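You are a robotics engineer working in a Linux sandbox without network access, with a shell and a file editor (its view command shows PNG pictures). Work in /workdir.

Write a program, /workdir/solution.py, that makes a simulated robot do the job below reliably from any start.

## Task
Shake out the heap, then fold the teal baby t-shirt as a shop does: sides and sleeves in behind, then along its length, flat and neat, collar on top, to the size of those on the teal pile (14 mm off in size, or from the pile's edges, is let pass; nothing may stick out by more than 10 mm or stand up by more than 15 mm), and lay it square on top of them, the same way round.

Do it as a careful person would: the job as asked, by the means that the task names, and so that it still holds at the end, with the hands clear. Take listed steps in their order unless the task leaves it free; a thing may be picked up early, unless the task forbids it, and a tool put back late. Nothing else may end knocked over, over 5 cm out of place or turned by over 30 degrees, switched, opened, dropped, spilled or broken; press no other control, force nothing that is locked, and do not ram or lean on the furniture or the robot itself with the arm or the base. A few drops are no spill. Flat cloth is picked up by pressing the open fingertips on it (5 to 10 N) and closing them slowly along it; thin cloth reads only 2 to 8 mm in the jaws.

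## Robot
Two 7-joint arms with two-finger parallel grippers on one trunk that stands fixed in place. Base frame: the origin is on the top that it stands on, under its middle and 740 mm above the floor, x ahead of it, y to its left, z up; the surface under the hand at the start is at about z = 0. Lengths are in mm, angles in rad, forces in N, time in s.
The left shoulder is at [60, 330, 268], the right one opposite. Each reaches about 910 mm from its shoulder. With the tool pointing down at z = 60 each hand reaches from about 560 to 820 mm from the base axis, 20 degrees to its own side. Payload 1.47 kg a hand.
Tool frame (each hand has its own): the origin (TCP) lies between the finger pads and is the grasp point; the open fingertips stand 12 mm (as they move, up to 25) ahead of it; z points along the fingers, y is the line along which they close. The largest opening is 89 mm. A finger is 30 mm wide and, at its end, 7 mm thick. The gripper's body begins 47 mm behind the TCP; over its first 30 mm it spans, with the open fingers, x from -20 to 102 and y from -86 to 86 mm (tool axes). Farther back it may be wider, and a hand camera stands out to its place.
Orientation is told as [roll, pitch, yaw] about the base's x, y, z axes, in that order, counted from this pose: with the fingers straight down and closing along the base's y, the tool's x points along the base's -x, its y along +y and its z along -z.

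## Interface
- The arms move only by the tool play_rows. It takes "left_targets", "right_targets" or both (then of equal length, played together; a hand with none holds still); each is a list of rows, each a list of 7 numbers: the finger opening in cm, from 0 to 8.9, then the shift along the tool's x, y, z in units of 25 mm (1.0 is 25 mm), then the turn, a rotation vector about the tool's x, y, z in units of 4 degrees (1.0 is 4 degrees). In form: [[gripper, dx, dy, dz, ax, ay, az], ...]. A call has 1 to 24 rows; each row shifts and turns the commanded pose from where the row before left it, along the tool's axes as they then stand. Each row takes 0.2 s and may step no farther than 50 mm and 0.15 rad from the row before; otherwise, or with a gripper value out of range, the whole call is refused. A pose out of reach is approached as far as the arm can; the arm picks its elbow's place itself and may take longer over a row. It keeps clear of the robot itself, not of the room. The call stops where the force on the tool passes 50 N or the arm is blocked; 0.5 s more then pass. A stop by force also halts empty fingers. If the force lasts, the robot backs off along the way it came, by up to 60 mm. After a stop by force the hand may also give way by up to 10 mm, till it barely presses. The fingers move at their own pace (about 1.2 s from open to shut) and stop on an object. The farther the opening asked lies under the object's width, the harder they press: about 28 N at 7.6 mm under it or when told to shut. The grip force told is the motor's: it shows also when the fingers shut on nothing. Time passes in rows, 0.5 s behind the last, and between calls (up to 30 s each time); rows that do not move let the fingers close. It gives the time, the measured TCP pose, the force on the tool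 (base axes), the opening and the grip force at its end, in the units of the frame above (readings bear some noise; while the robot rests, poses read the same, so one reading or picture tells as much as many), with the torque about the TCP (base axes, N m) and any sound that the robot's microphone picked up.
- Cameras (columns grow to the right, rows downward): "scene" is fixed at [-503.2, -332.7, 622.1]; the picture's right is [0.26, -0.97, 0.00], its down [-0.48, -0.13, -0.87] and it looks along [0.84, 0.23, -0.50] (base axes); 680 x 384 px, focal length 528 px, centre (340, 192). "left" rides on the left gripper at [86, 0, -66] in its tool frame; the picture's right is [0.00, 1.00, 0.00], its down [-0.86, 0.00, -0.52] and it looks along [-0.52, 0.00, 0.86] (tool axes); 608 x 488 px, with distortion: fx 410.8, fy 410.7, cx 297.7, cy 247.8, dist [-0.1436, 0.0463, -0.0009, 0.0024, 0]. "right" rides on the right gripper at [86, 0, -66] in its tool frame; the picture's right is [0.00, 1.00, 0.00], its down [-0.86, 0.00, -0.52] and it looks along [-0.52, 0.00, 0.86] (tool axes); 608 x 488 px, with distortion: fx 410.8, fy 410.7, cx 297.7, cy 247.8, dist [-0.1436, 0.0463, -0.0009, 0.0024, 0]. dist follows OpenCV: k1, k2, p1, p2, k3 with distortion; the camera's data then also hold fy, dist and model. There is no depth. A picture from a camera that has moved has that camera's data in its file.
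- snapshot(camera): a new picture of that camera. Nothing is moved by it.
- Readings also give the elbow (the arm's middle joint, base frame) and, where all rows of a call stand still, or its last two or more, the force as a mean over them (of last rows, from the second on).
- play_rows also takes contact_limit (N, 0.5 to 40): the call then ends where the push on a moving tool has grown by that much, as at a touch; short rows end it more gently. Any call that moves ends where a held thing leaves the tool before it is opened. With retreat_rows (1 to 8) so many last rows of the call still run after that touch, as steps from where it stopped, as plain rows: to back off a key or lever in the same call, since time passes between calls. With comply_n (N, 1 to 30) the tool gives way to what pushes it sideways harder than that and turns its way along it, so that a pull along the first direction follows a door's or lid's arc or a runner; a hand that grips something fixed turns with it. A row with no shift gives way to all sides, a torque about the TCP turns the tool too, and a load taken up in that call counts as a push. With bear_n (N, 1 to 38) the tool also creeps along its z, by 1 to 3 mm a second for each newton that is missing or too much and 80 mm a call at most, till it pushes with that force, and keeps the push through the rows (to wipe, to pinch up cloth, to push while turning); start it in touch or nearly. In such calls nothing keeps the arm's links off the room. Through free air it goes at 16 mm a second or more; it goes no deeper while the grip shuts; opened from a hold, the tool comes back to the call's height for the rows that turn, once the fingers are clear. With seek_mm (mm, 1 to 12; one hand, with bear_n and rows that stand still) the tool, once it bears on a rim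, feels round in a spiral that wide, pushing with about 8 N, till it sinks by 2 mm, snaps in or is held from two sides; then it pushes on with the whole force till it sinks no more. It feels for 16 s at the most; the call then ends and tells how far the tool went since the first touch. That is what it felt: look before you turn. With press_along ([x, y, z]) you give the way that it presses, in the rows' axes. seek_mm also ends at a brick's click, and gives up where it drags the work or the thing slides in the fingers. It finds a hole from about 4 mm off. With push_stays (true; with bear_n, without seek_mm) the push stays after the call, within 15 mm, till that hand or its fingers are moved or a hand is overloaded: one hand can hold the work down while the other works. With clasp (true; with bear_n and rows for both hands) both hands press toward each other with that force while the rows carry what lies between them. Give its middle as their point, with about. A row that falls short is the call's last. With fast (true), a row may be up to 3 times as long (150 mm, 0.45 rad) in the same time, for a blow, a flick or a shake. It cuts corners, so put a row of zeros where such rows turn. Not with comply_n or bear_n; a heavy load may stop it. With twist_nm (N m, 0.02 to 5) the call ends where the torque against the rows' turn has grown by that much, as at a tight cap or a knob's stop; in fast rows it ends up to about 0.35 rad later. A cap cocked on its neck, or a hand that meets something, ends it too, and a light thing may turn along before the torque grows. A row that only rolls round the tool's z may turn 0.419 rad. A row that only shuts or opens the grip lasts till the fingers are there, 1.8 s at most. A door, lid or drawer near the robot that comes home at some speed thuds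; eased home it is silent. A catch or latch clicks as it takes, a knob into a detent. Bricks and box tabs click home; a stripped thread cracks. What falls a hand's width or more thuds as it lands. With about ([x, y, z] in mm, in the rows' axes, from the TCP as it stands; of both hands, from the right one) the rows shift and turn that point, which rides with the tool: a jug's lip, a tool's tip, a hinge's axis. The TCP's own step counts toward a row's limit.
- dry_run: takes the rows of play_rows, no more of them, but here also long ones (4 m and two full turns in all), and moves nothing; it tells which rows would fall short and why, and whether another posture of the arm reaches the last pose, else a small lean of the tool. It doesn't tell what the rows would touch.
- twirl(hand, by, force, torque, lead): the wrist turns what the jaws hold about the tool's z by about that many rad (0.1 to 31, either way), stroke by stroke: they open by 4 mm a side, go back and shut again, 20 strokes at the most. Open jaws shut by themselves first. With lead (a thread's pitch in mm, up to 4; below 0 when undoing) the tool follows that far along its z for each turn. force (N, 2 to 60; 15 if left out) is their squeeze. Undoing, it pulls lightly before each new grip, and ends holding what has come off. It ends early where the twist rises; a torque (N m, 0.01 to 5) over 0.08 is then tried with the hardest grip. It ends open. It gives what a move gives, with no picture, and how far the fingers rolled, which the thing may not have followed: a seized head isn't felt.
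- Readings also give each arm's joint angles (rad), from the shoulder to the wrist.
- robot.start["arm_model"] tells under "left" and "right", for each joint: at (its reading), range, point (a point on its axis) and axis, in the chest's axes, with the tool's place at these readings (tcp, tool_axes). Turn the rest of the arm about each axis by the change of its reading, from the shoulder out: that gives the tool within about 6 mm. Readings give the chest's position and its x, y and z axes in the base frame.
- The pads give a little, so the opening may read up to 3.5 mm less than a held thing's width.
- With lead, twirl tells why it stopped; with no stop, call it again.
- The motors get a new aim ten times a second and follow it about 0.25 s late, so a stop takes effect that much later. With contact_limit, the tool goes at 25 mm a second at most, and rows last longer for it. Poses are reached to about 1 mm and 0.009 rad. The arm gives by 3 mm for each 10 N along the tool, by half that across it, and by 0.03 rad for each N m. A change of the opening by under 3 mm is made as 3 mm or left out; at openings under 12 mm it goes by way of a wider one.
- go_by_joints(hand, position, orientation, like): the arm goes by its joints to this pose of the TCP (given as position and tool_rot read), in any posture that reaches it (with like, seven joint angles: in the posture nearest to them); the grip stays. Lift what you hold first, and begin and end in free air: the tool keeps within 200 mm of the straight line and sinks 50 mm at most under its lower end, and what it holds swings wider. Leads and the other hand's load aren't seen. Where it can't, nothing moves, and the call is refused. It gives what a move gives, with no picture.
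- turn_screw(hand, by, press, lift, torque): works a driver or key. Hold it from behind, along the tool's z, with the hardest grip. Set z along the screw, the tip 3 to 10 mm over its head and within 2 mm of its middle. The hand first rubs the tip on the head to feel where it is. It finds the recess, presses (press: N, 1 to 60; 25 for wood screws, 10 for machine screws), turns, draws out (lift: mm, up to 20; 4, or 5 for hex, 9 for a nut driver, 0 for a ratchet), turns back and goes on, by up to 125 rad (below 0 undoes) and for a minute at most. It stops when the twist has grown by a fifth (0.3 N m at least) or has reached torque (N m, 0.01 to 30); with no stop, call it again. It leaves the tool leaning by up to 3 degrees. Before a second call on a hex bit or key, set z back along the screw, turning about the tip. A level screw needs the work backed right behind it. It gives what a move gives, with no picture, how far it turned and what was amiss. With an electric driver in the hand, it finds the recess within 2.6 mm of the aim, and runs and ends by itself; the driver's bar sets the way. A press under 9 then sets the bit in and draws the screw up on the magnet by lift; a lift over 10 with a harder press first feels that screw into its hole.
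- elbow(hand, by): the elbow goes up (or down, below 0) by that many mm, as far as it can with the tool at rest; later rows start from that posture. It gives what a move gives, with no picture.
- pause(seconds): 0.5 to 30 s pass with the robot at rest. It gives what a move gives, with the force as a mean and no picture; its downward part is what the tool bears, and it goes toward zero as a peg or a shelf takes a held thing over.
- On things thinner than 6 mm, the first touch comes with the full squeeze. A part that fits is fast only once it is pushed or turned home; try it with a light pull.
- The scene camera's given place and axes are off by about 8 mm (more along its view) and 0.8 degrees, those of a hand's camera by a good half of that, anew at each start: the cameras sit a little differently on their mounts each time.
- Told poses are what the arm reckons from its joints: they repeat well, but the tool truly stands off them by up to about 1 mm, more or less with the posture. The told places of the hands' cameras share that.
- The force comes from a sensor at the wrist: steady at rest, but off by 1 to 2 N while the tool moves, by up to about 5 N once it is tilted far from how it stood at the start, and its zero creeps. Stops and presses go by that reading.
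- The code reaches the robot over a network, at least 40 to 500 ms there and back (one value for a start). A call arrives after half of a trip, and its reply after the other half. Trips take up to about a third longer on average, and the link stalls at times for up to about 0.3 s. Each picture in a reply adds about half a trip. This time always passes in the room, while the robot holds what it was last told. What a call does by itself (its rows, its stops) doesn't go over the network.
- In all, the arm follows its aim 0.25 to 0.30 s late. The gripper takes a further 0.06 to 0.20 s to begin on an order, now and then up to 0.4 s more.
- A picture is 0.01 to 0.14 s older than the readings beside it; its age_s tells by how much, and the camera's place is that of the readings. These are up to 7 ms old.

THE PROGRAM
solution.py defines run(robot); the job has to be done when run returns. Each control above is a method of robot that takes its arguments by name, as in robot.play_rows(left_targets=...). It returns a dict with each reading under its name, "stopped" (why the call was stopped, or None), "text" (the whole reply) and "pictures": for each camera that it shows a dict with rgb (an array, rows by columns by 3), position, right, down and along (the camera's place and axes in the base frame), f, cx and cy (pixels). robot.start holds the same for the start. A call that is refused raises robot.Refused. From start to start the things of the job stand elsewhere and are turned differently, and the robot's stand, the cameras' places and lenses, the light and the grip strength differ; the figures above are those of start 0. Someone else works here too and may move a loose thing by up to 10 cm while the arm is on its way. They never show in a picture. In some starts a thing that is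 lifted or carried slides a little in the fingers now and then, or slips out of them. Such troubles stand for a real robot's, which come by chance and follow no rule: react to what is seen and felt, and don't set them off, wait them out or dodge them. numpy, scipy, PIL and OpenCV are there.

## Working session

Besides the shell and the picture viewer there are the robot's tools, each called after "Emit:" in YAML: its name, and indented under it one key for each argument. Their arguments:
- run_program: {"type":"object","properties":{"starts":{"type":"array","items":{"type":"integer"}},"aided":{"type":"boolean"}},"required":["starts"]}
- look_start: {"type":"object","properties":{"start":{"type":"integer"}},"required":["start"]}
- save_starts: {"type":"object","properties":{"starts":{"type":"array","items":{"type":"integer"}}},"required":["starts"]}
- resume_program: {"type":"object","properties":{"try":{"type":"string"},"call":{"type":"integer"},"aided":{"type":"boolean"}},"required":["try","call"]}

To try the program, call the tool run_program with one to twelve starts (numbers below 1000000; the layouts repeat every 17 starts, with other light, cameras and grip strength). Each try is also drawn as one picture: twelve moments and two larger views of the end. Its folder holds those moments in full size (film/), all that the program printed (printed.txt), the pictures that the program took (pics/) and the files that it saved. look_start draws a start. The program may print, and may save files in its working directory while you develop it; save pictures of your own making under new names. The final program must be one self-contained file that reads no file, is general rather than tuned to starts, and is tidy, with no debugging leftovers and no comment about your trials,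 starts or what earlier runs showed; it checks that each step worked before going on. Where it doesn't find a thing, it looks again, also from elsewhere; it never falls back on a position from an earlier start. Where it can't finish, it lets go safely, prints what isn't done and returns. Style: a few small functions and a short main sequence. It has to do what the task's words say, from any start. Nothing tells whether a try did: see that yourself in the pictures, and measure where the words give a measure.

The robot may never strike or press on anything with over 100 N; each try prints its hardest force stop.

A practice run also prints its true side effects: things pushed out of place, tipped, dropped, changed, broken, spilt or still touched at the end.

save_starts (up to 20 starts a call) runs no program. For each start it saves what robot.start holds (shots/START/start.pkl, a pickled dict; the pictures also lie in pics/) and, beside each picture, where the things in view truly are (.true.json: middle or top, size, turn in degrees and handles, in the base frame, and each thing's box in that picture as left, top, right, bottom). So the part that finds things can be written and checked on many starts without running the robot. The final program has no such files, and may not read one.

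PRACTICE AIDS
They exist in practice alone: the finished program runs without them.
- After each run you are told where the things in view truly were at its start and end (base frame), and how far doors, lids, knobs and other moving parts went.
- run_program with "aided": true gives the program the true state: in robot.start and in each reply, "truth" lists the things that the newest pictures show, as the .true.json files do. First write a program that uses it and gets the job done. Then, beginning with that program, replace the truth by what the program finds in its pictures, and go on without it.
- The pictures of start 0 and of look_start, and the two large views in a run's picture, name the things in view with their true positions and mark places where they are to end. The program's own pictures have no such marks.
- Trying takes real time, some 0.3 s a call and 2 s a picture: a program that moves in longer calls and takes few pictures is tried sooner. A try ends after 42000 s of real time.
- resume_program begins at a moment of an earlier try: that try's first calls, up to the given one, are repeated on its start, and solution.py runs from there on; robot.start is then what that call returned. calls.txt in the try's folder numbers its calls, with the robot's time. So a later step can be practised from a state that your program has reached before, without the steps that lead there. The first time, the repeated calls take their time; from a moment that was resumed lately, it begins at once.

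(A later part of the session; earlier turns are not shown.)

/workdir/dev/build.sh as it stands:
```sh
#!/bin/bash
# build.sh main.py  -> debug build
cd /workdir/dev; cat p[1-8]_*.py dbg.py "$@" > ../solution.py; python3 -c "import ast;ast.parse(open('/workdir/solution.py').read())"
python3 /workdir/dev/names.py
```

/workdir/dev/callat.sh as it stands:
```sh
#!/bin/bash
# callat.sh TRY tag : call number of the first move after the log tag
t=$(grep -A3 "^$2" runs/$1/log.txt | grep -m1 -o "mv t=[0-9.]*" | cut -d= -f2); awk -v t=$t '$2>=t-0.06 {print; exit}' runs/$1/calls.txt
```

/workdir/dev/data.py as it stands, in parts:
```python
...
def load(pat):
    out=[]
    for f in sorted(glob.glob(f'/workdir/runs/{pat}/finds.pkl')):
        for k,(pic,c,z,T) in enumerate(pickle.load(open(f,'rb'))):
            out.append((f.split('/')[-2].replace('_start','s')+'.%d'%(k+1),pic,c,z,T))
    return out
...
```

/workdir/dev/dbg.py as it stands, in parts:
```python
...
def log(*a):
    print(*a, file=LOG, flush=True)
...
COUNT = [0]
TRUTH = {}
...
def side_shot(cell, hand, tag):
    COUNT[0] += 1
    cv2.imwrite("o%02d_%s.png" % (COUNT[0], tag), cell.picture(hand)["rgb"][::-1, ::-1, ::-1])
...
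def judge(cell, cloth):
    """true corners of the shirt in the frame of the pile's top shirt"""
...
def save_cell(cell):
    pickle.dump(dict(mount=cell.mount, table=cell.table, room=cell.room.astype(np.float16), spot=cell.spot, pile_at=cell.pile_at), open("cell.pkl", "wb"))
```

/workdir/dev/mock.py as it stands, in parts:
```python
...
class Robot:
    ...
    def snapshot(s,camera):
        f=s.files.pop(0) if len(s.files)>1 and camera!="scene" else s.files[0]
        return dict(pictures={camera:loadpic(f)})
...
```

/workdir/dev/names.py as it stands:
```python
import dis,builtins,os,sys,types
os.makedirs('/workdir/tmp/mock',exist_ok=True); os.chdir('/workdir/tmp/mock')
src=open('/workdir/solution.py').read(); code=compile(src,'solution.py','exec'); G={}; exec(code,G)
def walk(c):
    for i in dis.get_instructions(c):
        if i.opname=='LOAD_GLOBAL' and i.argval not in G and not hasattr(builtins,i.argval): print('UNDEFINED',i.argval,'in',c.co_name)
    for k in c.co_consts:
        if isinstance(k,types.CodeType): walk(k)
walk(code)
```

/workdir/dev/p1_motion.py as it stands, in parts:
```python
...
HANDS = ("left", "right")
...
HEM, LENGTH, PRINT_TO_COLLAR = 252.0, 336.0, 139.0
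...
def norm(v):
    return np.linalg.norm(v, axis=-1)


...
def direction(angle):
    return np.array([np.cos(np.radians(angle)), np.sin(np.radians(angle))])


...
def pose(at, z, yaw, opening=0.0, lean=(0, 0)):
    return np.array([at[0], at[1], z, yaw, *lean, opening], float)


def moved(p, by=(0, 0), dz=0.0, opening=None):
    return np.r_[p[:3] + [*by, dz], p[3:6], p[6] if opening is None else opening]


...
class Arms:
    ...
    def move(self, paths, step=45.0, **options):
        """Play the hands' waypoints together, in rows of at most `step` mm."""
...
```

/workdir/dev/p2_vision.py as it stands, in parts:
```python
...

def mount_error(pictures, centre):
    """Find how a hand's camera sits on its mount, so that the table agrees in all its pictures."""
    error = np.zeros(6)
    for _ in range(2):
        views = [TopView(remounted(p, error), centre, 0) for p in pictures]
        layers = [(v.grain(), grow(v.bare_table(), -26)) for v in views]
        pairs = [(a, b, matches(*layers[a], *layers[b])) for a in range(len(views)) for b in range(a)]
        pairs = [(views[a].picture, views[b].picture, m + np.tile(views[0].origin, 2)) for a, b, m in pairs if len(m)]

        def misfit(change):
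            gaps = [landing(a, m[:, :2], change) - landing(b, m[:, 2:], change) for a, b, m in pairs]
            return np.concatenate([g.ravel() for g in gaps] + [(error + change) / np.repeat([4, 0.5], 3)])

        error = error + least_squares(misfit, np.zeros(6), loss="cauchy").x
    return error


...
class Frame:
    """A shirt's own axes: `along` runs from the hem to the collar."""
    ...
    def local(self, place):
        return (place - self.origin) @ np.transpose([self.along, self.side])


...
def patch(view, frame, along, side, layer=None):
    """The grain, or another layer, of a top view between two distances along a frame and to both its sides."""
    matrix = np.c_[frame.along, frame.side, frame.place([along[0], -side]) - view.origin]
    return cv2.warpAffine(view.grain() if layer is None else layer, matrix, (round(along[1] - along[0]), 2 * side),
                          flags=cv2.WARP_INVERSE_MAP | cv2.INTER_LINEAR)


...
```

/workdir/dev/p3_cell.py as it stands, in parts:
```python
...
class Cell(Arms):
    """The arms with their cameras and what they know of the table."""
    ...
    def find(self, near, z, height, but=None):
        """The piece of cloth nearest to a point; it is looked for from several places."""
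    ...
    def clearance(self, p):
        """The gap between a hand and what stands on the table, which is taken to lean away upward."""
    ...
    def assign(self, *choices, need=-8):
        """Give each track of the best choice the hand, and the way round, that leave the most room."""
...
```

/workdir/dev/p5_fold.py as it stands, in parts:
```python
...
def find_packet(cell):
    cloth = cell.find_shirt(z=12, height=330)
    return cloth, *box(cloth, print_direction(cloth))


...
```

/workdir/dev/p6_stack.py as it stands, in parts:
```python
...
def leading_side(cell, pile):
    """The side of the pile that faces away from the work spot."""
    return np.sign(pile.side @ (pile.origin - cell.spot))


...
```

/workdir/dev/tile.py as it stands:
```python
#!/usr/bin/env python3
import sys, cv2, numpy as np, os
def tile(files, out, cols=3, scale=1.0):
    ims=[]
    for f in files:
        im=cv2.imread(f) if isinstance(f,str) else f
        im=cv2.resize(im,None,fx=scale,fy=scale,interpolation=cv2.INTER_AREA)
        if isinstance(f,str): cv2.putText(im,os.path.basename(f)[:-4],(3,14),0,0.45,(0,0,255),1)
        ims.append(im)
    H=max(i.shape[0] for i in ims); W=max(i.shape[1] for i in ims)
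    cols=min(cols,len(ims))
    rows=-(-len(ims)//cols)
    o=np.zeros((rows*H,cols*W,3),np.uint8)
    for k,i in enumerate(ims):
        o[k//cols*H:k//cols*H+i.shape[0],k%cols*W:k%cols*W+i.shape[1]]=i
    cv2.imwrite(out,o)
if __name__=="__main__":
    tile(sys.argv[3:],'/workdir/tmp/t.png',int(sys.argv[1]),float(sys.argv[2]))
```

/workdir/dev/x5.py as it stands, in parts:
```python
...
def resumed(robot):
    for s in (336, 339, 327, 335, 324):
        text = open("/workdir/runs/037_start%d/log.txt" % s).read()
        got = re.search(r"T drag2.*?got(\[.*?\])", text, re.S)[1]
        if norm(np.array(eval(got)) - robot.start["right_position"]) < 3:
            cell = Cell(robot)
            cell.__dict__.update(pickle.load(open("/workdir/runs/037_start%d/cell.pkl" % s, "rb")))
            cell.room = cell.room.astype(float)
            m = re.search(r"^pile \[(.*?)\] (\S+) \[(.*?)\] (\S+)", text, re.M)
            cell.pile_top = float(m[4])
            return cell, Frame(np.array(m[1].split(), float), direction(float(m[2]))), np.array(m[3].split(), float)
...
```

```bash
cd /workdir; for d in runs/042_start* runs/037_start*; do python3 - "$d" <<'EOF'
import sys,re,numpy as np
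t=open(sys.argv[1]+'/log.txt').read()
for m in re.finditer(r"T drag0.*?\nT   piles (.*?)\n(.*?)T drag1 (.*?)\nT   piles (.*?)\n(.*?)T drag2.*?\nT   piles (.*?)\n",t,re.S):
    p0,p1,p2=(eval(m[i]) for i in (1,4,6))
    if len(p0)<2 or len(p2)<2 or len(p1)<2: print(sys.argv[1][5:],'n/a',p0,p1,p2); continue
    a=np.radians(p0[0][1]); al=np.array([np.cos(a),np.sin(a)]); sd=np.array([al[1],-al[0]])
    loc=lambda v:np.round([np.dot(v[:2],al),np.dot(v[:2],sd)]).astype(int).tolist()
    top=np.array(p0[0][0]); low=np.array(p0[1][0])
    print(sys.argv[1][5:],p0[0],'top-low',loc(top-low),p0[0][1]-p0[1][1],'shift1',loc(np.array(p1[0][0])-top),'shift2',loc(np.array(p2[0][0])-top),p2[0][1]-p0[0][1],'low',loc(np.array(p2[1][0])-low), re.findall(r"w(\d+\.\d)",m[5])[-1:], re.findall(r"top (\S+)",m[3]))
EOF
done
```

```text
042_start341 n/a [] [([184, -528, 30], 27), ([189, -517, 10], 24)] [([184, -528, 30], 27), ([189, -517, 10], 24)]
042_start343 n/a [] [([178, -530, 30], -17), ([186, -537, 10], -19)] [([168, -551, 30], -20), ([186, -537, 10], -19)]
042_start344 n/a [] [([218, -594, 30], -21), ([226, -598, 10], -23)] [([218, -594, 30], -21), ([226, -598, 10], -23)]
042_start345 n/a [] [([179, -545, 30], -28), ([187, -547, 10], -30)] [([179, -545, 30], -28), ([187, -547, 10], -30)]
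042_start347 ([167, -495, 30], -19) top-low [-9, -2] 3 shift1 [0, 0] shift2 [0, 0] 0 low [0, 0] ['5.3'] ['151.0']
042_start349 n/a [] [([222, -595, 30], 26), ([227, -583, 10], 23)] [([222, -595, 30], 26), ([227, -583, 10], 23)]
042_start351 n/a [] [([227, -591, 30], -12), ([235, -597, 10], -15)] [([227, -591, 30], -12), ([235, -597, 10], -15)]
042_start354 n/a [] [([212, -564, 30], -2), ([220, -564, 10], -4)] [([212, -564, 30], -2), ([220, -564, 10], -4)]
042_start355 n/a [] [([201, -534, 30], 1), ([209, -531, 10], -2)] [([201, -534, 30], 1), ([209, -531, 10], -2)]
042_start356 n/a [] [([233, -581, 30], 37), ([235, -574, 10], 34)] [([233, -581, 30], 37), ([235, -574, 10], 34)]
037_start323 n/a [] [([245, -573, 30], -9), ([253, -578, 10], -11)] [([245, -573, 30], -9), ([253, -578, 10], -11)]
037_start324 n/a [] [([183, -528, 30], 27), ([188, -517, 10], 24)] [([189, -542, 30], 27), ([188, -517, 10], 24)]
037_start326 n/a [([186, -537, 10], -19)] [([178, -530, 30], -17), ([186, -537, 10], -19)] [([178, -530, 30], -17), ([186, -537, 10], -19)]
037_start327 n/a [] [([218, -594, 30], -21), ([226, -598, 10], -23)] [([218, -594, 30], -21), ([226, -598, 10], -23)]
037_start329 ([202, -480, 30], -6) top-low [-8, -2] 3 shift1 [0, 0] shift2 [0, 0] 0 low [0, 0] ['5.2'] ['152.0']
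037_start331 ([191, -510, 30], 26) top-low [-10, 9] 3 shift1 [0, 0] shift2 [0, 0] 0 low [0, 0] ['6.8'] ['150.0']
037_start335 n/a [] [([193, -559, 30], -8), ([201, -564, 10], -11)] [([193, -559, 30], -8), ([201, -564, 10], -11)]
037_start336 n/a [] [([126, -529, 30], -30), ([134, -530, 10], -32)] [([126, -529, 30], -30), ([134, -530, 10], -32)]
037_start339 n/a [] [([233, -581, 30], 37), ([235, -574, 10], 34)] [([233, -581, 30], 37), ([235, -574, 10], 34)]
037_start339 n/a [] [([233, -581, 30], 37), ([235, -574, 10], 34)] [([233, -581, 30], 37), ([235, -574, 10], 34)]
```

```bash
cd /workdir; cat > dev/x6.py <<'EOF'
def check_time(c): pass
UNTIL = 1e9
import re, glob, os
def resumed(robot, pattern="0[34]*"):
    t = robot.start["time_s"]
    best = []
    for f in glob.glob("/workdir/runs/%s_start*/log.txt" % pattern):
        if not os.path.exists(f.replace("log.txt", "cell.pkl")): continue
        text = open(f).read()
        for m in re.finditer(r"  mv t=(\S+) .*r cmd(\[.*?\]) got(\[.*?\]).*\n", text):
            if abs(float(m[1]) - t) < 4 and norm(np.array(eval(m[3])) - robot.start["right_position"]) < 2.5:
                best.append((abs(float(m[1]) - t), f, m.end(), text))
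    _, f, at, text = min(best)
    cell = Cell(robot)
    cell.__dict__.update(pickle.load(open(f.replace("log.txt", "cell.pkl"), "rb")))
    cell.room = cell.room.astype(float)
    m = re.search(r"^pile \[(.*?)\] (\S+) \[(.*?)\] (\S+)", text, re.M)
    cell.pile_top = float(m[4])
    name = f.split("/")[-2]
    count = "/workdir/tmp/count_" + name
    n = int(open(count).read()) if os.path.exists(count) else 0
    try: open(count, "w").write(str(n + 1))
    except OSError as e: print("no count", e)
    print(name, "variant", n)
    return cell, Frame(np.array(m[1].split(), float), direction(float(m[2]))), np.array(m[3].split(), float), text[:at], text[at:], n
def staged(cell, size):
    cloth, packet, s = find_packet(cell)
    bee = Frame(cloth.yellow.mean(0), packet.along)
    collar, chest = (patch(cloth.view, bee, along, 65, cloth.view.light) for along in ((72, 115), (40, 60)))
    print("size", (s - size).round(), "hem shows", (s[0] / 2 - packet.local(cloth.yellow.mean(0))[0] - PRINT_TO_COLLAR).round(), "collar", round(np.percentile(collar, 3) / np.median(chest), 2), "top", TRUTH.get("top_z"), packet.origin.round())
    return cloth, packet, s
def release_test(cell, size, n):
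    way = direction(cell.at["left"][3] - 90)
    way *= -np.sign(way[0])
    side_shot(cell, "left", "held")
    steps = [((0, 0), (0, 0), (10, 6), (30, 6), (50, 6), (54, 30), (54, 110)),
             ((0, 0), (0, 0), (25, 1), (50, 1), (54, 30), (54, 110)),
             ((0, 0), (0, 0), (8, 12), (30, 12), (50, 8), (54, 30), (54, 110))][n % 3]
    cell.shirt_at = (cell.at["left"][:2] + cell.at["right"][:2]) / 2 - 35 * way
    paths = {h: [moved(cell.at[h], by * way, dz, 24) for by, dz in steps] for h in HANDS}
    print("clear", [round(min(cell.clearance(p) for p in paths[h])) for h in HANDS])
    cell.move({h: p[:-1] for h, p in paths.items()})
    side_shot(cell, "left", "brushed")
    cell.move({h: p[-1:] for h, p in paths.items()})
    staged(cell, size)
def drag_test(cell, pile, size, before, n):
    hand = "right"
    side = leading_side(cell, pile); way = side * pile.side
    width = size[1] + float(re.findall(r"staged \[\s*\S+\s+(\S+?)\s*\]", before)[-1])
    held, yaw = width / 2 - 34, cell.at[hand][3]
    ramp = [[(-71, 90, 14), (-41, 90, 20), (-10, 59, 28), (16, 14, 35)],
            [(-71, 90, 26), (-41, 90, 35), (-10, 59, 38), (16, 14, 35)],
            [(-71, 100, 14), (-41, 106, 20), (-10, 70, 28), (16, 14, 35)],
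            [(-71, 70, 14), (-41, 62, 20), (-10, 45, 28), (16, 14, 35)]][n % 4]
    track = np.array([cell.at[hand]] + [pose(pile.origin + (held + a) * way, cell.pile_top + z, yaw, 0, l * way) for a, z, l in ramp])
    for i in range(4):
        for share in (0.5, 1):
            cell.move({hand: track[i] + share * (track[i + 1] - track[i])}, step=22)
            r = cell.robot.snapshot(camera="left" if WATCH else "scene")
            things = r["truth"]["things"] if isinstance(r["truth"], dict) else r["truth"]
            print(i, share, [pile.local(np.array(x["centre"][:2])).round().tolist() + [round(x["centre"][2])] for x in things if x["name"].startswith("folded")])
            COUNT[0] += 1
            cv2.imwrite("o%02d_drag.png" % COUNT[0], next(iter(r["pictures"].values()))["rgb"][..., ::-1])
    side_shot(cell, "right", "end")
    cell.move({hand: [moved(cell.at[hand], out * way, dz, 26) for out, dz in ((0, 0), (6, 0), (26, 2), (46, 8), (60, 100))]})
    cloth = cell.find(pile.origin, cell.pile_top + 11, 400)
    outline = pile.local(cloth.outline)
    print("beyond", (np.array([outline.max(0), -outline.min(0)]) - size / 2).ravel().round(), TRUTH.get("top_z"))
    judge(cell, cloth)
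WATCH = False
def run(robot):
    cell, pile, size, before, after, n = resumed(robot)
    if after.startswith("T drag1"):
        drag_test(cell, pile, size, before, n)
    else:
        release_test(cell, size, n)
EOF
dev/build.sh x6.py; rm -f tmp/count_*; grep -B2 -A3 "^T drag1" runs/042_start343/log.txt | cut -c1-200; dev/callat.sh 042_start343 "T drag1"; grep -n "" runs/042_start343/calls.txt | sed -n 170,200p
```

```text
T   piles []
  mv t=382.8 real=1595 r cmd[198, -460, 125, 161, -3, -11, 0] got[196, -465, 148] yaw161 w6.1 F[0, 0, 0] 
T drag1 [[280, -460, 27], [260, -492, 85], [194, -460, 124], [201, -446, 47]] [268, -471, 68] 0.15 top 143.0
T   piles [([178, -530, 30], -17), ([186, -537, 10], -19)]
  mv t=385.8 real=1656 r cmd[160, -586, 52, 161, -10, -34, 0] got[155, -600, 72] yaw161 w6.4 F[1, 1, 2] 
T drag2 [[267, -514, 51], [242, -579, 51], [156, -586, 51], [187, -517, 51]] [247, -556, 49] 0.27 top 74.0
179 385.8 s play_rows
170:170 364.2 s snapshot
171:171 366.9 s play_rows
172:172 370.0 s go_by_joints
173:173 372.5 s go_by_joints
174:174 373.5 s play_rows
175:175 377.4 s play_rows
176:176 377.5 s snapshot
177:177 382.8 s play_rows
178:178 382.9 s snapshot
179:179 385.8 s play_rows
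180:180 385.9 s snapshot
181:181 388.6 s play_rows
182:182 390.0 s play_rows
183:183 392.8 s go_by_joints
184:184 394.2 s play_rows
185:185 395.3 s pause
186:186 395.4 s snapshot
187:187 396.8 s play_rows
188:188 397.9 s pause
189:189 398.0 s snapshot
190:190 405.2 s go_by_joints
191:191 406.2 s play_rows
192:192 407.9 s play_rows
193:193 410.8 s play_rows
194:194 411.8 s play_rows
195:195 413.2 s play_rows
196:196 418.1 s go_by_joints
197:197 419.4 s play_rows
198:198 420.6 s pause
199:199 420.7 s snapshot
200:200 422.0 s play_rows
```

Emit:
resume_program:
  try: "042_start350"
  call: 134
  aided: true

```text
start 350: the program ran to its end; ended at 340 s after 10 calls; force stops 0; side effects: none; picture: runs/043_start350/film.png
truly, at the start (base frame, mm): teal baby t-shirt middle [133.0, -106.0, 32.0], its own corners (two of the hem, then the upper outer ends) [[86.0, -142.0, 2.0], [119.0, -129.0, 2.0], [216.0, -157.0, 5.0], [98.0, -33.0, 6.0]], the middle of its top edge [217.0, -61.0, 8.0], 23% lying open; purple washcloth middle [469.0, -359.0, 28.0], its own corners [[479.0, -351.0, 11.0], [563.0, -323.0, 19.0], [568.0, -302.0, 27.0], [359.0, -298.0, 27.0]], 25% lying open; filler leaflet middle [537.0, -670.0, 133.0], turned -90.0 degrees; small wicker basket middle [463.0, -350.0, 35.0], turned -90.0 degrees; box leaflet middle [537.0, 180.0, 133.0], turned -90.0 degrees; folded baby t-shirt middle [182.0, -533.0, 30.0], turned -94.0 degrees; folded baby t-shirt middle [191.0, -534.0, 10.0], turned -97.0 degrees
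truly, at the end (base frame, mm): teal baby t-shirt middle [198.0, -11.0, 14.0], its own corners (two of the hem, then the upper outer ends) [[121.0, -30.0, 15.0], [123.0, 2.0, 16.0], [195.0, -51.0, 16.0], [204.0, -5.0, 11.0]], the middle of its top edge [137.0, -8.0, 36.0], 25% lying open; folded baby t-shirt middle [182.0, -533.0, 30.0], turned -94.0 degrees; folded baby t-shirt middle [191.0, -534.0, 10.0], turned -97.0 degrees; purple washcloth middle [469.0, -359.0, 28.0], its own corners [[479.0, -351.0, 11.0], [563.0, -323.0, 19.0], [568.0, -302.0, 27.0], [359.0, -298.0, 27.0]], 25% lying open; small wicker basket middle [463.0, -350.0, 35.0], turned -90.0 degrees; box leaflet middle [537.0, 180.0, 133.0], turned -90.0 degrees
042_start350 variant 0
clear [0, 23]
size [-13. -18.] hem shows -4.0 collar 0.41 top 50.0 [191. -13.]
```

Emit:
resume_program:
  try: "042_start343"
  call: 177
  aided: true

```text
start 343: the program ran to its end; ended at 402 s after 23 calls; force stops 0; side effects: none; picture: runs/044_start343/film.png
truly, at the start (base frame, mm): teal baby t-shirt middle [133.0, -106.0, 32.0], its own corners (two of the hem, then the upper outer ends) [[86.0, -142.0, 2.0], [119.0, -129.0, 2.0], [216.0, -157.0, 5.0], [98.0, -33.0, 6.0]], the middle of its top edge [217.0, -61.0, 8.0], 23% lying open; purple washcloth middle [469.0, -359.0, 28.0], its own corners [[479.0, -351.0, 11.0], [563.0, -323.0, 19.0], [568.0, -302.0, 27.0], [359.0, -298.0, 27.0]], 25% lying open; small wicker basket middle [463.0, -350.0, 35.0], turned -90.0 degrees; folded baby t-shirt middle [178.0, -530.0, 30.0], turned -107.0 degrees; folded baby t-shirt middle [186.0, -537.0, 10.0], turned -109.0 degrees; box leaflet middle [537.0, 180.0, 133.0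], turned -90.0 degrees; filler leaflet middle [537.0, -670.0, 133.0], turned -90.0 degrees
truly, at the end (base frame, mm): teal baby t-shirt middle [176.0, -526.0, 51.0], its own corners (two of the hem, then the upper outer ends) [[269.0, -512.0, 50.0], [242.0, -578.0, 50.0], [154.0, -587.0, 50.0], [188.0, -517.0, 52.0]], the middle of its top edge [249.0, -553.0, 48.0], 27% lying open; folded baby t-shirt middle [167.0, -555.0, 30.0], turned -111.0 degrees
042_start343 variant 0
0 0.5 [[1.0, 0.0, 30], [11.0, -4.0, 10]]
0 1 [[0.0, -7.0, 30], [11.0, -4.0, 10]]
1 0.5 [[-1.0, -17.0, 30], [11.0, -4.0, 10]]
1 1 [[-2.0, -27.0, 30], [11.0, -4.0, 10]]
2 0.5 [[-2.0, -27.0, 30], [11.0, -4.0, 10]]
2 1 [[-2.0, -27.0, 30], [11.0, -4.0, 10]]
3 0.5 [[-2.0, -27.0, 30], [11.0, -4.0, 10]]
3 1 [[-2.0, -27.0, 30], [11.0, -4.0, 10]]
beyond [-2.  0. -5. 22.] 71.0
```

```bash
cd /workdir; ls runs/043_start350 runs/044_start343 tmp/count*; python3 dev/tile.py 3 0.8 runs/043_start350/o0*.png
```

```text
tmp/count_042_start343
tmp/count_042_start350

runs/043_start350:
calls.txt
film
film.png
finds.pkl
log.txt
o01_held.png
o02_brushed.png
o03_t338.png
pics
printed.txt
solution.py

runs/044_start343:
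calls.txt
film
film.png
finds.pkl
log.txt
o01_drag.png
o02_drag.png
o03_drag.png
o04_drag.png
o05_drag.png
o06_drag.png
o07_drag.png
o08_drag.png
o09_end.png
o10_t400.png
o11_judge.png
pics
printed.txt
solution.py
```

View /workdir/tmp/t.png

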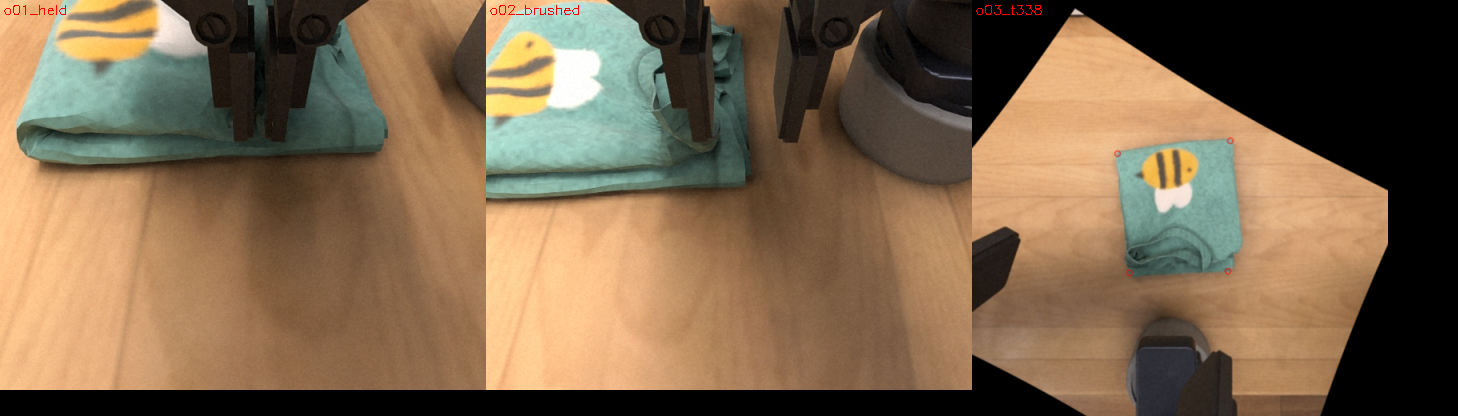

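```bash
cd /workdir; python3 - <<'EOF'
import cv2,numpy as np
a=cv2.imread('runs/043_start350/o01_held.png')[:220,120:520]; b=cv2.imread('runs/043_start350/o02_brushed.png')[:260,20:420]; c=cv2.imread('runs/043_start350/o03_t338.png')[160:360,160:360]
top=np.hstack([cv2.resize(a,(700,385),interpolation=cv2.INTER_CUBIC),cv2.resize(b[:220],(700,385),interpolation=cv2.INTER_CUBIC)])
ims=[cv2.resize(cv2.imread('runs/044_start343/o%02d_drag.png'%i)[130:300,430:680],(350,238),interpolation=cv2.INTER_CUBIC) for i in range(1,9)]
cv2.imwrite('tmp/t.png',np.vstack([top,np.hstack(ims[:4]),np.hstack(ims[4:])]))
EOF
```

```text
(no output)
```

View /workdir/tmp/t.png

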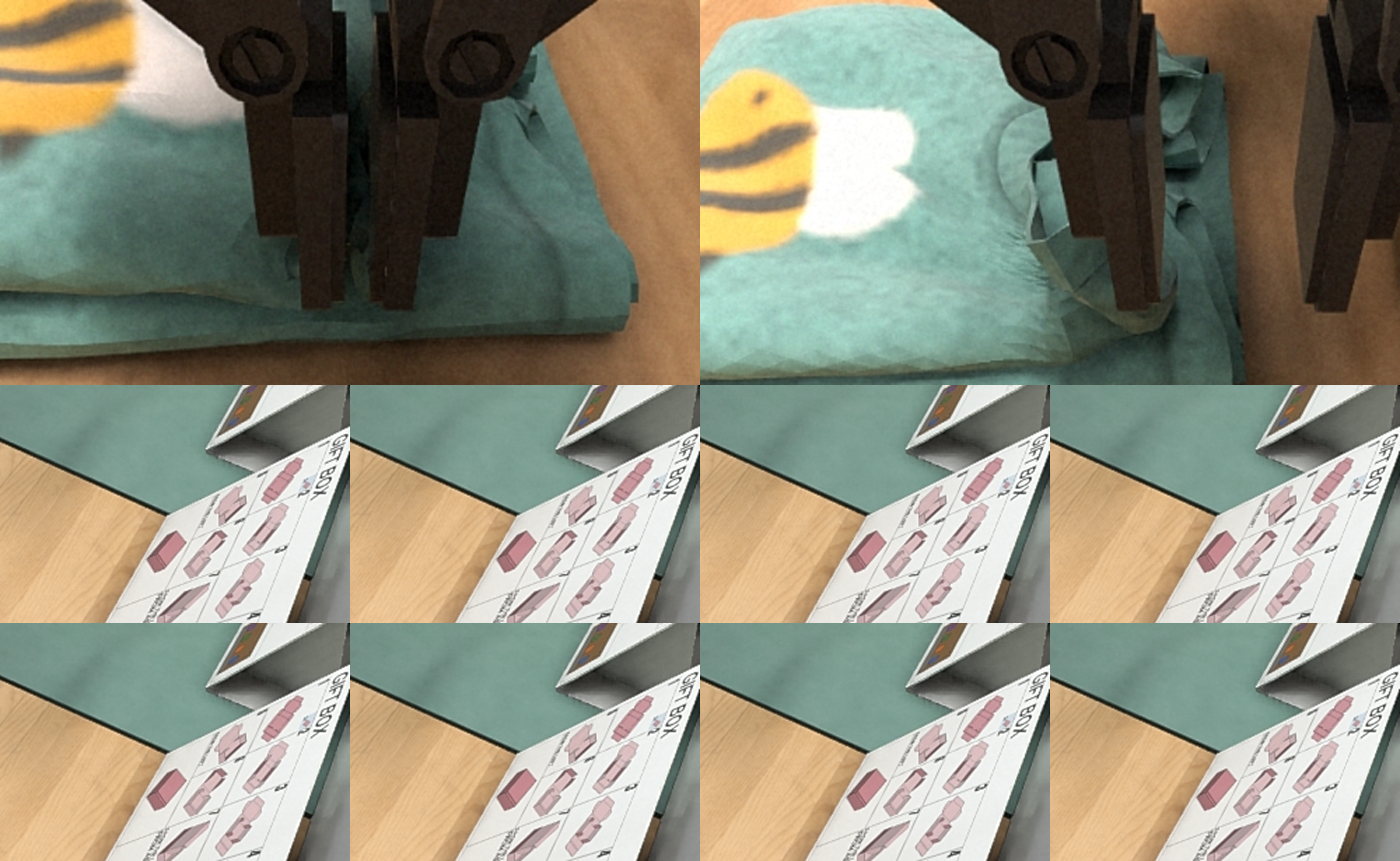

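Emit:
resume_program:
  try: "042_start343"
  call: 177
  aided: true

```text
start 343: the program ran to its end; ended at 402 s after 23 calls; force stops 0; side effects: none; picture: runs/045_start343/film.png
truly, at the start (base frame, mm): teal baby t-shirt middle [133.0, -106.0, 32.0], its own corners (two of the hem, then the upper outer ends) [[86.0, -142.0, 2.0], [119.0, -129.0, 2.0], [216.0, -157.0, 5.0], [98.0, -33.0, 6.0]], the middle of its top edge [217.0, -61.0, 8.0], 23% lying open; purple washcloth middle [469.0, -359.0, 28.0], its own corners [[479.0, -351.0, 11.0], [563.0, -323.0, 19.0], [568.0, -302.0, 27.0], [359.0, -298.0, 27.0]], 25% lying open; small wicker basket middle [463.0, -350.0, 35.0], turned -90.0 degrees; folded baby t-shirt middle [178.0, -530.0, 30.0], turned -107.0 degrees; folded baby t-shirt middle [186.0, -537.0, 10.0], turned -109.0 degrees; box leaflet middle [537.0, 180.0, 133.0], turned -90.0 degrees; filler leaflet middle [537.0, -670.0, 133.0], turned -90.0 degrees
truly, at the end (base frame, mm): teal baby t-shirt middle [176.0, -525.0, 51.0], its own corners (two of the hem, then the upper outer ends) [[268.0, -511.0, 51.0], [243.0, -577.0, 50.0], [154.0, -587.0, 50.0], [187.0, -515.0, 52.0]], the middle of its top edge [248.0, -553.0, 48.0], 27% lying open; folded baby t-shirt middle [168.0, -553.0, 30.0], turned -111.0 degrees
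042_start343 variant 1
0 0.5 []
0 1 []
1 0.5 []
1 1 []
2 0.5 []
2 1 []
3 0.5 []
3 1 []
beyond [-2.  1. -5. 18.] 71.0
```

Emit:
resume_program:
  try: "042_start343"
  call: 177
  aided: true

```text
start 343: the program ran to its end; ended at 402 s after 23 calls; force stops 0; side effects: none; picture: runs/046_start343/film.png
truly, at the start (base frame, mm): teal baby t-shirt middle [133.0, -106.0, 32.0], its own corners (two of the hem, then the upper outer ends) [[86.0, -142.0, 2.0], [119.0, -129.0, 2.0], [216.0, -157.0, 5.0], [98.0, -33.0, 6.0]], the middle of its top edge [217.0, -61.0, 8.0], 23% lying open; purple washcloth middle [469.0, -359.0, 28.0], its own corners [[479.0, -351.0, 11.0], [563.0, -323.0, 19.0], [568.0, -302.0, 27.0], [359.0, -298.0, 27.0]], 25% lying open; small wicker basket middle [463.0, -350.0, 35.0], turned -90.0 degrees; folded baby t-shirt middle [178.0, -530.0, 30.0], turned -107.0 degrees; folded baby t-shirt middle [186.0, -537.0, 10.0], turned -109.0 degrees; box leaflet middle [537.0, 180.0, 133.0], turned -90.0 degrees; filler leaflet middle [537.0, -670.0, 133.0], turned -90.0 degrees
truly, at the end (base frame, mm): teal baby t-shirt middle [175.0, -527.0, 52.0], its own corners (two of the hem, then the upper outer ends) [[268.0, -510.0, 52.0], [241.0, -580.0, 51.0], [155.0, -588.0, 51.0], [188.0, -517.0, 52.0]], the middle of its top edge [246.0, -552.0, 48.0], 27% lying open; folded baby t-shirt middle [170.0, -547.0, 30.0], turned -110.0 degrees; folded baby t-shirt middle [186.0, -537.0, 10.0], turned -109.0 degrees
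042_start343 variant 2
0 0.5 []
0 1 []
1 0.5 []
1 1 []
2 0.5 []
2 1 []
3 0.5 []
3 1 []
beyond [-3.  4. -3. 13.] 71.0
```

Emit:
resume_program:
  try: "042_start343"
  call: 177
  aided: true

```text
start 343: the program ran to its end; ended at 401 s after 23 calls; force stops 0; side effects: none; picture: runs/047_start343/film.png
truly, at the start (base frame, mm): teal baby t-shirt middle [133.0, -106.0, 32.0], its own corners (two of the hem, then the upper outer ends) [[86.0, -142.0, 2.0], [119.0, -129.0, 2.0], [216.0, -157.0, 5.0], [98.0, -33.0, 6.0]], the middle of its top edge [217.0, -61.0, 8.0], 23% lying open; purple washcloth middle [469.0, -359.0, 28.0], its own corners [[479.0, -351.0, 11.0], [563.0, -323.0, 19.0], [568.0, -302.0, 27.0], [359.0, -298.0, 27.0]], 25% lying open; small wicker basket middle [463.0, -350.0, 35.0], turned -90.0 degrees; folded baby t-shirt middle [178.0, -530.0, 30.0], turned -107.0 degrees; folded baby t-shirt middle [186.0, -537.0, 10.0], turned -109.0 degrees; box leaflet middle [537.0, 180.0, 133.0], turned -90.0 degrees; filler leaflet middle [537.0, -670.0, 133.0], turned -90.0 degrees
truly, at the end (base frame, mm): teal baby t-shirt middle [175.0, -526.0, 52.0], its own corners (two of the hem, then the upper outer ends) [[266.0, -516.0, 50.0], [242.0, -579.0, 51.0], [154.0, -588.0, 50.0], [184.0, -517.0, 51.0]], the middle of its top edge [247.0, -555.0, 47.0], 28% lying open; folded baby t-shirt middle [176.0, -539.0, 30.0], turned -106.0 degrees
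042_start343 variant 3
0 0.5 []
0 1 []
1 0.5 []
1 1 []
2 0.5 []
2 1 []
3 0.5 []
3 1 []
beyond [-2.  3. -3.  1.] 72.0
```

Emit:
resume_program:
  try: "042_start350"
  call: 134
  aided: true

```text
start 350: the program ran to its end; ended at 340 s after 10 calls; force stops 0; side effects: none; picture: runs/048_start350/film.png
truly, at the start (base frame, mm): teal baby t-shirt middle [133.0, -106.0, 32.0], its own corners (two of the hem, then the upper outer ends) [[86.0, -142.0, 2.0], [119.0, -129.0, 2.0], [216.0, -157.0, 5.0], [98.0, -33.0, 6.0]], the middle of its top edge [217.0, -61.0, 8.0], 23% lying open; purple washcloth middle [469.0, -359.0, 28.0], its own corners [[479.0, -351.0, 11.0], [563.0, -323.0, 19.0], [568.0, -302.0, 27.0], [359.0, -298.0, 27.0]], 25% lying open; filler leaflet middle [537.0, -670.0, 133.0], turned -90.0 degrees; small wicker basket middle [463.0, -350.0, 35.0], turned -90.0 degrees; box leaflet middle [537.0, 180.0, 133.0], turned -90.0 degrees; folded baby t-shirt middle [182.0, -533.0, 30.0], turned -94.0 degrees; folded baby t-shirt middle [191.0, -534.0, 10.0], turned -97.0 degrees
truly, at the end (base frame, mm): teal baby t-shirt middle [197.0, -11.0, 14.0], its own corners (two of the hem, then the upper outer ends) [[121.0, -30.0, 15.0], [122.0, 1.0, 16.0], [195.0, -51.0, 16.0], [204.0, -5.0, 10.0]], the middle of its top edge [143.0, -5.0, 35.0], 25% lying open; folded baby t-shirt middle [182.0, -533.0, 30.0], turned -94.0 degrees; folded baby t-shirt middle [191.0, -534.0, 10.0], turned -97.0 degrees; purple washcloth middle [469.0, -359.0, 28.0], its own corners [[479.0, -351.0, 11.0], [563.0, -323.0, 19.0], [568.0, -302.0, 27.0], [359.0, -298.0, 27.0]], 25% lying open; small wicker basket middle [463.0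, -350.0, 35.0], turned -90.0 degrees; box leaflet middle [537.0, 180.0, 133.0], turned -90.0 degrees
042_start350 variant 1
clear [-2, 22]
size [-14. -18.] hem shows -6.0 collar 0.42 top 47.0 [191. -12.]
```

Emit:
resume_program:
  try: "042_start350"
  call: 134
  aided: true

```text
start 350: the program ran to its end; ended at 340 s after 10 calls; force stops 0; side effects: none; picture: runs/049_start350/film.png
truly, at the start (base frame, mm): teal baby t-shirt middle [133.0, -106.0, 32.0], its own corners (two of the hem, then the upper outer ends) [[86.0, -142.0, 2.0], [119.0, -129.0, 2.0], [216.0, -157.0, 5.0], [98.0, -33.0, 6.0]], the middle of its top edge [217.0, -61.0, 8.0], 23% lying open; purple washcloth middle [469.0, -359.0, 28.0], its own corners [[479.0, -351.0, 11.0], [563.0, -323.0, 19.0], [568.0, -302.0, 27.0], [359.0, -298.0, 27.0]], 25% lying open; filler leaflet middle [537.0, -670.0, 133.0], turned -90.0 degrees; small wicker basket middle [463.0, -350.0, 35.0], turned -90.0 degrees; box leaflet middle [537.0, 180.0, 133.0], turned -90.0 degrees; folded baby t-shirt middle [182.0, -533.0, 30.0], turned -94.0 degrees; folded baby t-shirt middle [191.0, -534.0, 10.0], turned -97.0 degrees
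truly, at the end (base frame, mm): teal baby t-shirt middle [198.0, -11.0, 14.0], its own corners (two of the hem, then the upper outer ends) [[121.0, -30.0, 15.0], [123.0, 2.0, 16.0], [195.0, -51.0, 15.0], [204.0, -5.0, 11.0]], the middle of its top edge [126.0, -9.0, 32.0], 26% lying open; folded baby t-shirt middle [182.0, -533.0, 30.0], turned -94.0 degrees; folded baby t-shirt middle [191.0, -534.0, 10.0], turned -97.0 degrees; purple washcloth middle [469.0, -359.0, 28.0], its own corners [[479.0, -351.0, 11.0], [563.0, -323.0, 19.0], [568.0, -302.0, 27.0], [359.0, -298.0, 27.0]], 25% lying open; small wicker basket middle [463.0, -350.0, 35.0], turned -90.0 degrees; box leaflet middle [537.0, 180.0, 133.0], turned -90.0 degrees
042_start350 variant 2
clear [0, 24]
size [-12. -17.] hem shows -4.0 collar 0.42 top 52.0 [191. -13.]
```

```bash
cd /workdir; python3 dev/tile.py 3 0.75 runs/044_start343/o01_drag.png runs/044_start343/o03_drag.png runs/044_start343/o05_drag.png runs/044_start343/o09_end.png runs/044_start343/o11_judge.png runs/047_start343/o11_judge.png
```

```text
(no output)
```

View /workdir/tmp/t.png

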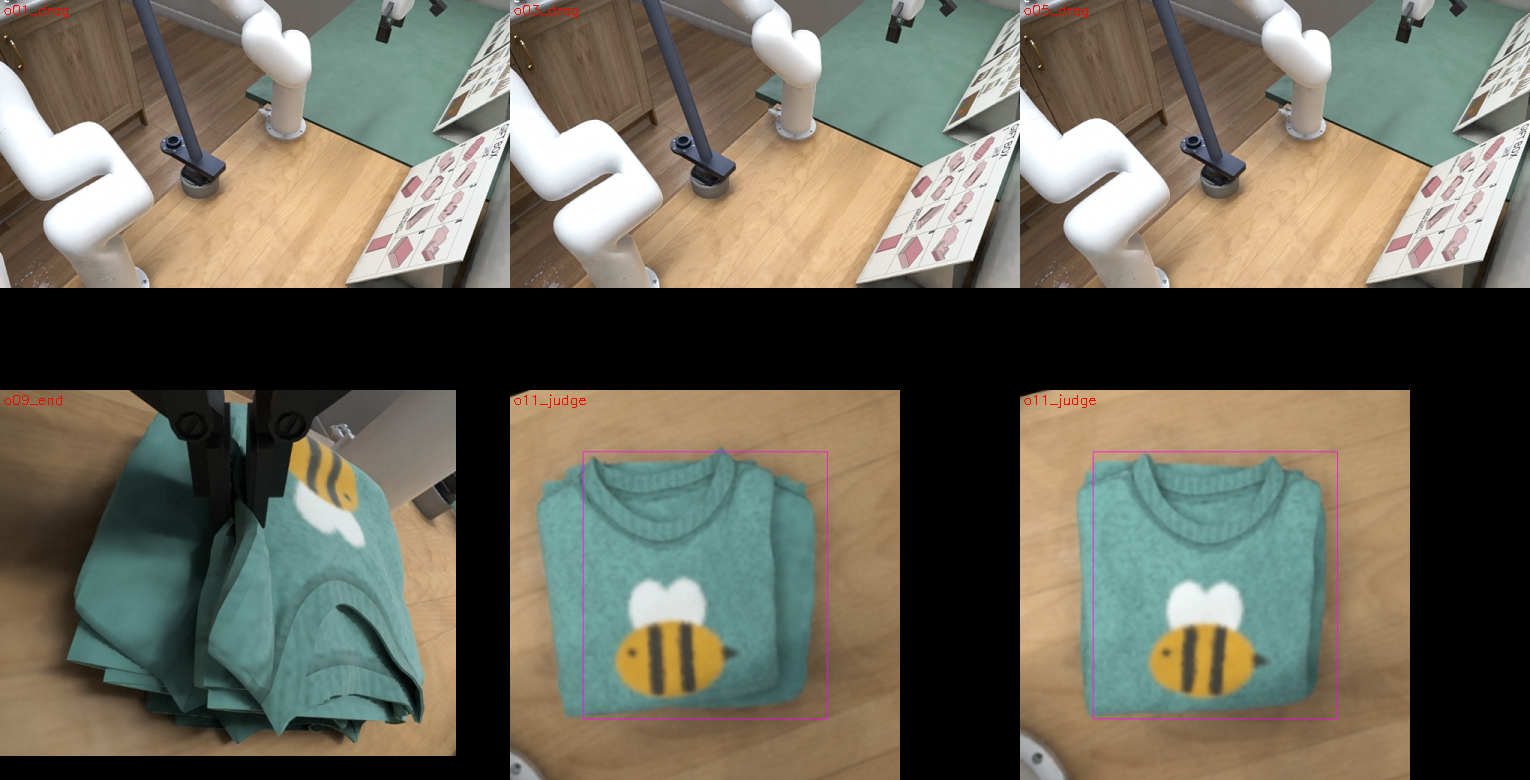

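```bash
cd /workdir; cat > dev/t_dr.py <<'EOF'
import sys,re,glob,numpy as np
for d in [d for r in sys.argv[1:] for d in sorted(glob.glob(f'/workdir/runs/{r}_start*'))]:
    t=open(d+'/log.txt').read()
    for m in re.finditer(r"staged (\[[^\n]*?\]) bee[^\n]*\ncollar[^\n]*\n  assign(?:(?!staged).)*?got(\[[^\]]*\]) yaw\S+ w(\S+) F[^\n]*\nT drag1 (\[\[.*?\]\]) (\[.*?\]) (\S+) top (\S+)\nT   piles (.*?)\n(.*?)T drag2.*?\nT   piles (.*?)\n",t,re.S):
        p1,p2=eval(m[8]),eval(m[10])
        if len(p1)<2 or len(p2)<2: continue
        a=np.radians(p1[0][1]); al=np.array([np.cos(a),np.sin(a)]); sd=np.array([al[1],-al[0]]); top=np.array(p1[0][0])
        loc=lambda v:np.round([np.dot((v-top)[:2],al),np.dot((v-top)[:2],sd),v[2]]).astype(int).tolist()
        print(d[-12:],p1[0][1],m[1],'w',m[3],'shift',loc(np.array(p2[0][0]))[:2],'low',loc(np.array(p1[1][0]))[:2],'hand',loc(np.array(eval(m[2]))),'own',*[loc(np.array(c)) for c in eval(m[4])],'neck',loc(np.array(eval(m[5]))))
EOF
python3 dev/t_dr.py 035 036 037 042
```

```text
037_start323 -9 [-2. -4.] w 6.7 shift [0, 0] low [9, 4] hand [-1, -64, 148] own [71, -98, 33] [70, -68, 103] [5, -94, 27] [10, -79, 92] neck [62, -89, 61]
037_start324 27 [-4. -0.] w 6.4 shift [-1, 15] low [9, -8] hand [-1, -62, 150] own [79, -95, 19] [66, -59, 83] [6, -91, 26] [-18, -82, 63] neck [67, -80, 81]
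037_start326 -17 [ 1. -8.] w 7.2 shift [0, 0] low [10, 4] hand [-3, -65, 150] own [78, -94, 23] [69, -73, 95] [-16, -69, 129] [-16, -88, 67] neck [56, -93, 62]
037_start327 -21 [-7. -7.] w 6.7 shift [0, 0] low [9, 1] hand [-2, -68, 150] own [70, -101, 19] [69, -65, 92] [-7, -68, 137] [-7, -86, 32] neck [67, -86, 65]
037_start329 -6 [-6. -6.] w 6.1 shift [0, 0] low [8, 2] hand [1, -66, 149] own [79, -102, 28] [66, -71, 88] [-10, -82, 95] [-25, -109, 21] neck [63, -95, 73]
037_start331 26 [-9. -5.] w 6.8 shift [0, 0] low [10, -9] hand [-1, -66, 150] own [81, -88, 30] [71, -60, 87] [20, -91, 40] [7, -82, 97] neck [66, -82, 69]
037_start335 -8 [-6.  4.] w 6.8 shift [0, 0] low [9, 4] hand [-1, -60, 148] own [76, -93, 28] [73, -62, 92] [5, -92, 33] [-3, -87, 79] neck [51, -80, 69]
037_start336 -30 [-5. -4.] w 6.8 shift [0, 0] low [7, -3] hand [-1, -64, 149] own [84, -98, 24] [66, -59, 109] [10, -85, 44] [-7, -82, 82] neck [58, -94, 65]
037_start339 37 [-4. -4.] w 6.4 shift [0, 0] low [6, -4] hand [-2, -65, 149] own [84, -90, 33] [68, -67, 94] [0, -83, 49] [-15, -80, 98] neck [58, -88, 76]
037_start339 37 [-9. -1.] w 6.9 shift [0, 0] low [6, -4] hand [-1, -63, 148] own [65, -105, 40] [71, -66, 91] [13, -92, 36] [2, -81, 94] neck [64, -87, 61]
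042_start341 27 [ -2. -13.] w 6.4 shift [0, 0] low [9, -8] hand [-1, -70, 150] own [84, -108, 36] [72, -60, 93] [-5, -74, 88] [-15, -84, 101] neck [64, -88, 71]
042_start343 -17 [ -9. -11.] w 6.1 shift [-3, 23] low [10, 4] hand [-2, -67, 148] own [77, -97, 27] [67, -60, 85] [-5, -72, 124] [-3, -87, 47] neck [69, -83, 68]
042_start344 -21 [-5. -7.] w 6.1 shift [0, 0] low [9, 1] hand [-2, -66, 147] own [74, -100, 28] [73, -67, 102] [-3, -82, 104] [-1, -89, 33] neck [66, -79, 73]
042_start345 -28 [ -8. -14.] w 6.7 shift [0, 0] low [8, -2] hand [-1, -70, 150] own [77, -91, 30] [73, -72, 99] [-23, -75, 123] [-9, -89, 80] neck [62, -82, 80]
042_start347 -19 [-6. -6.] w 5.3 shift [0, 0] low [9, 2] hand [2, -65, 150] own [92, -88, 35] [82, -72, 100] [10, -97, 35] [6, -81, 100] neck [67, -92, 77]
042_start349 26 [ -7. -15.] w 6.5 shift [0, 0] low [10, -9] hand [-2, -70, 147] own [84, -88, 34] [67, -61, 87] [-17, -81, 98] [-10, -97, 34] neck [67, -87, 81]
042_start351 -12 [ -8. -11.] w 6.8 shift [0, 0] low [9, 4] hand [-1, -68, 150] own [78, -114, 36] [68, -69, 89] [-7, -79, 115] [-1, -81, 51] neck [67, -86, 79]
042_start354 -2 [-8. -3.] w 5.3 shift [0, 0] low [8, 0] hand [0, -64, 155] own [88, -88, 38] [69, -51, 88] [15, -91, 40] [10, -83, 97] neck [69, -78, 84]
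042_start355 1 [-4. -8.] w 6.4 shift [0, 0] low [8, -3] hand [-1, -67, 149] own [93, -92, 40] [78, -60, 100] [6, -94, 38] [-4, -85, 106] neck [61, -96, 79]
042_start356 37 [-5. -8.] w 6.8 shift [0, 0] low [6, -4] hand [1, -67, 148] own [89, -88, 33] [78, -68, 91] [13, -92, 41] [4, -80, 87] neck [63, -92, 71]
```

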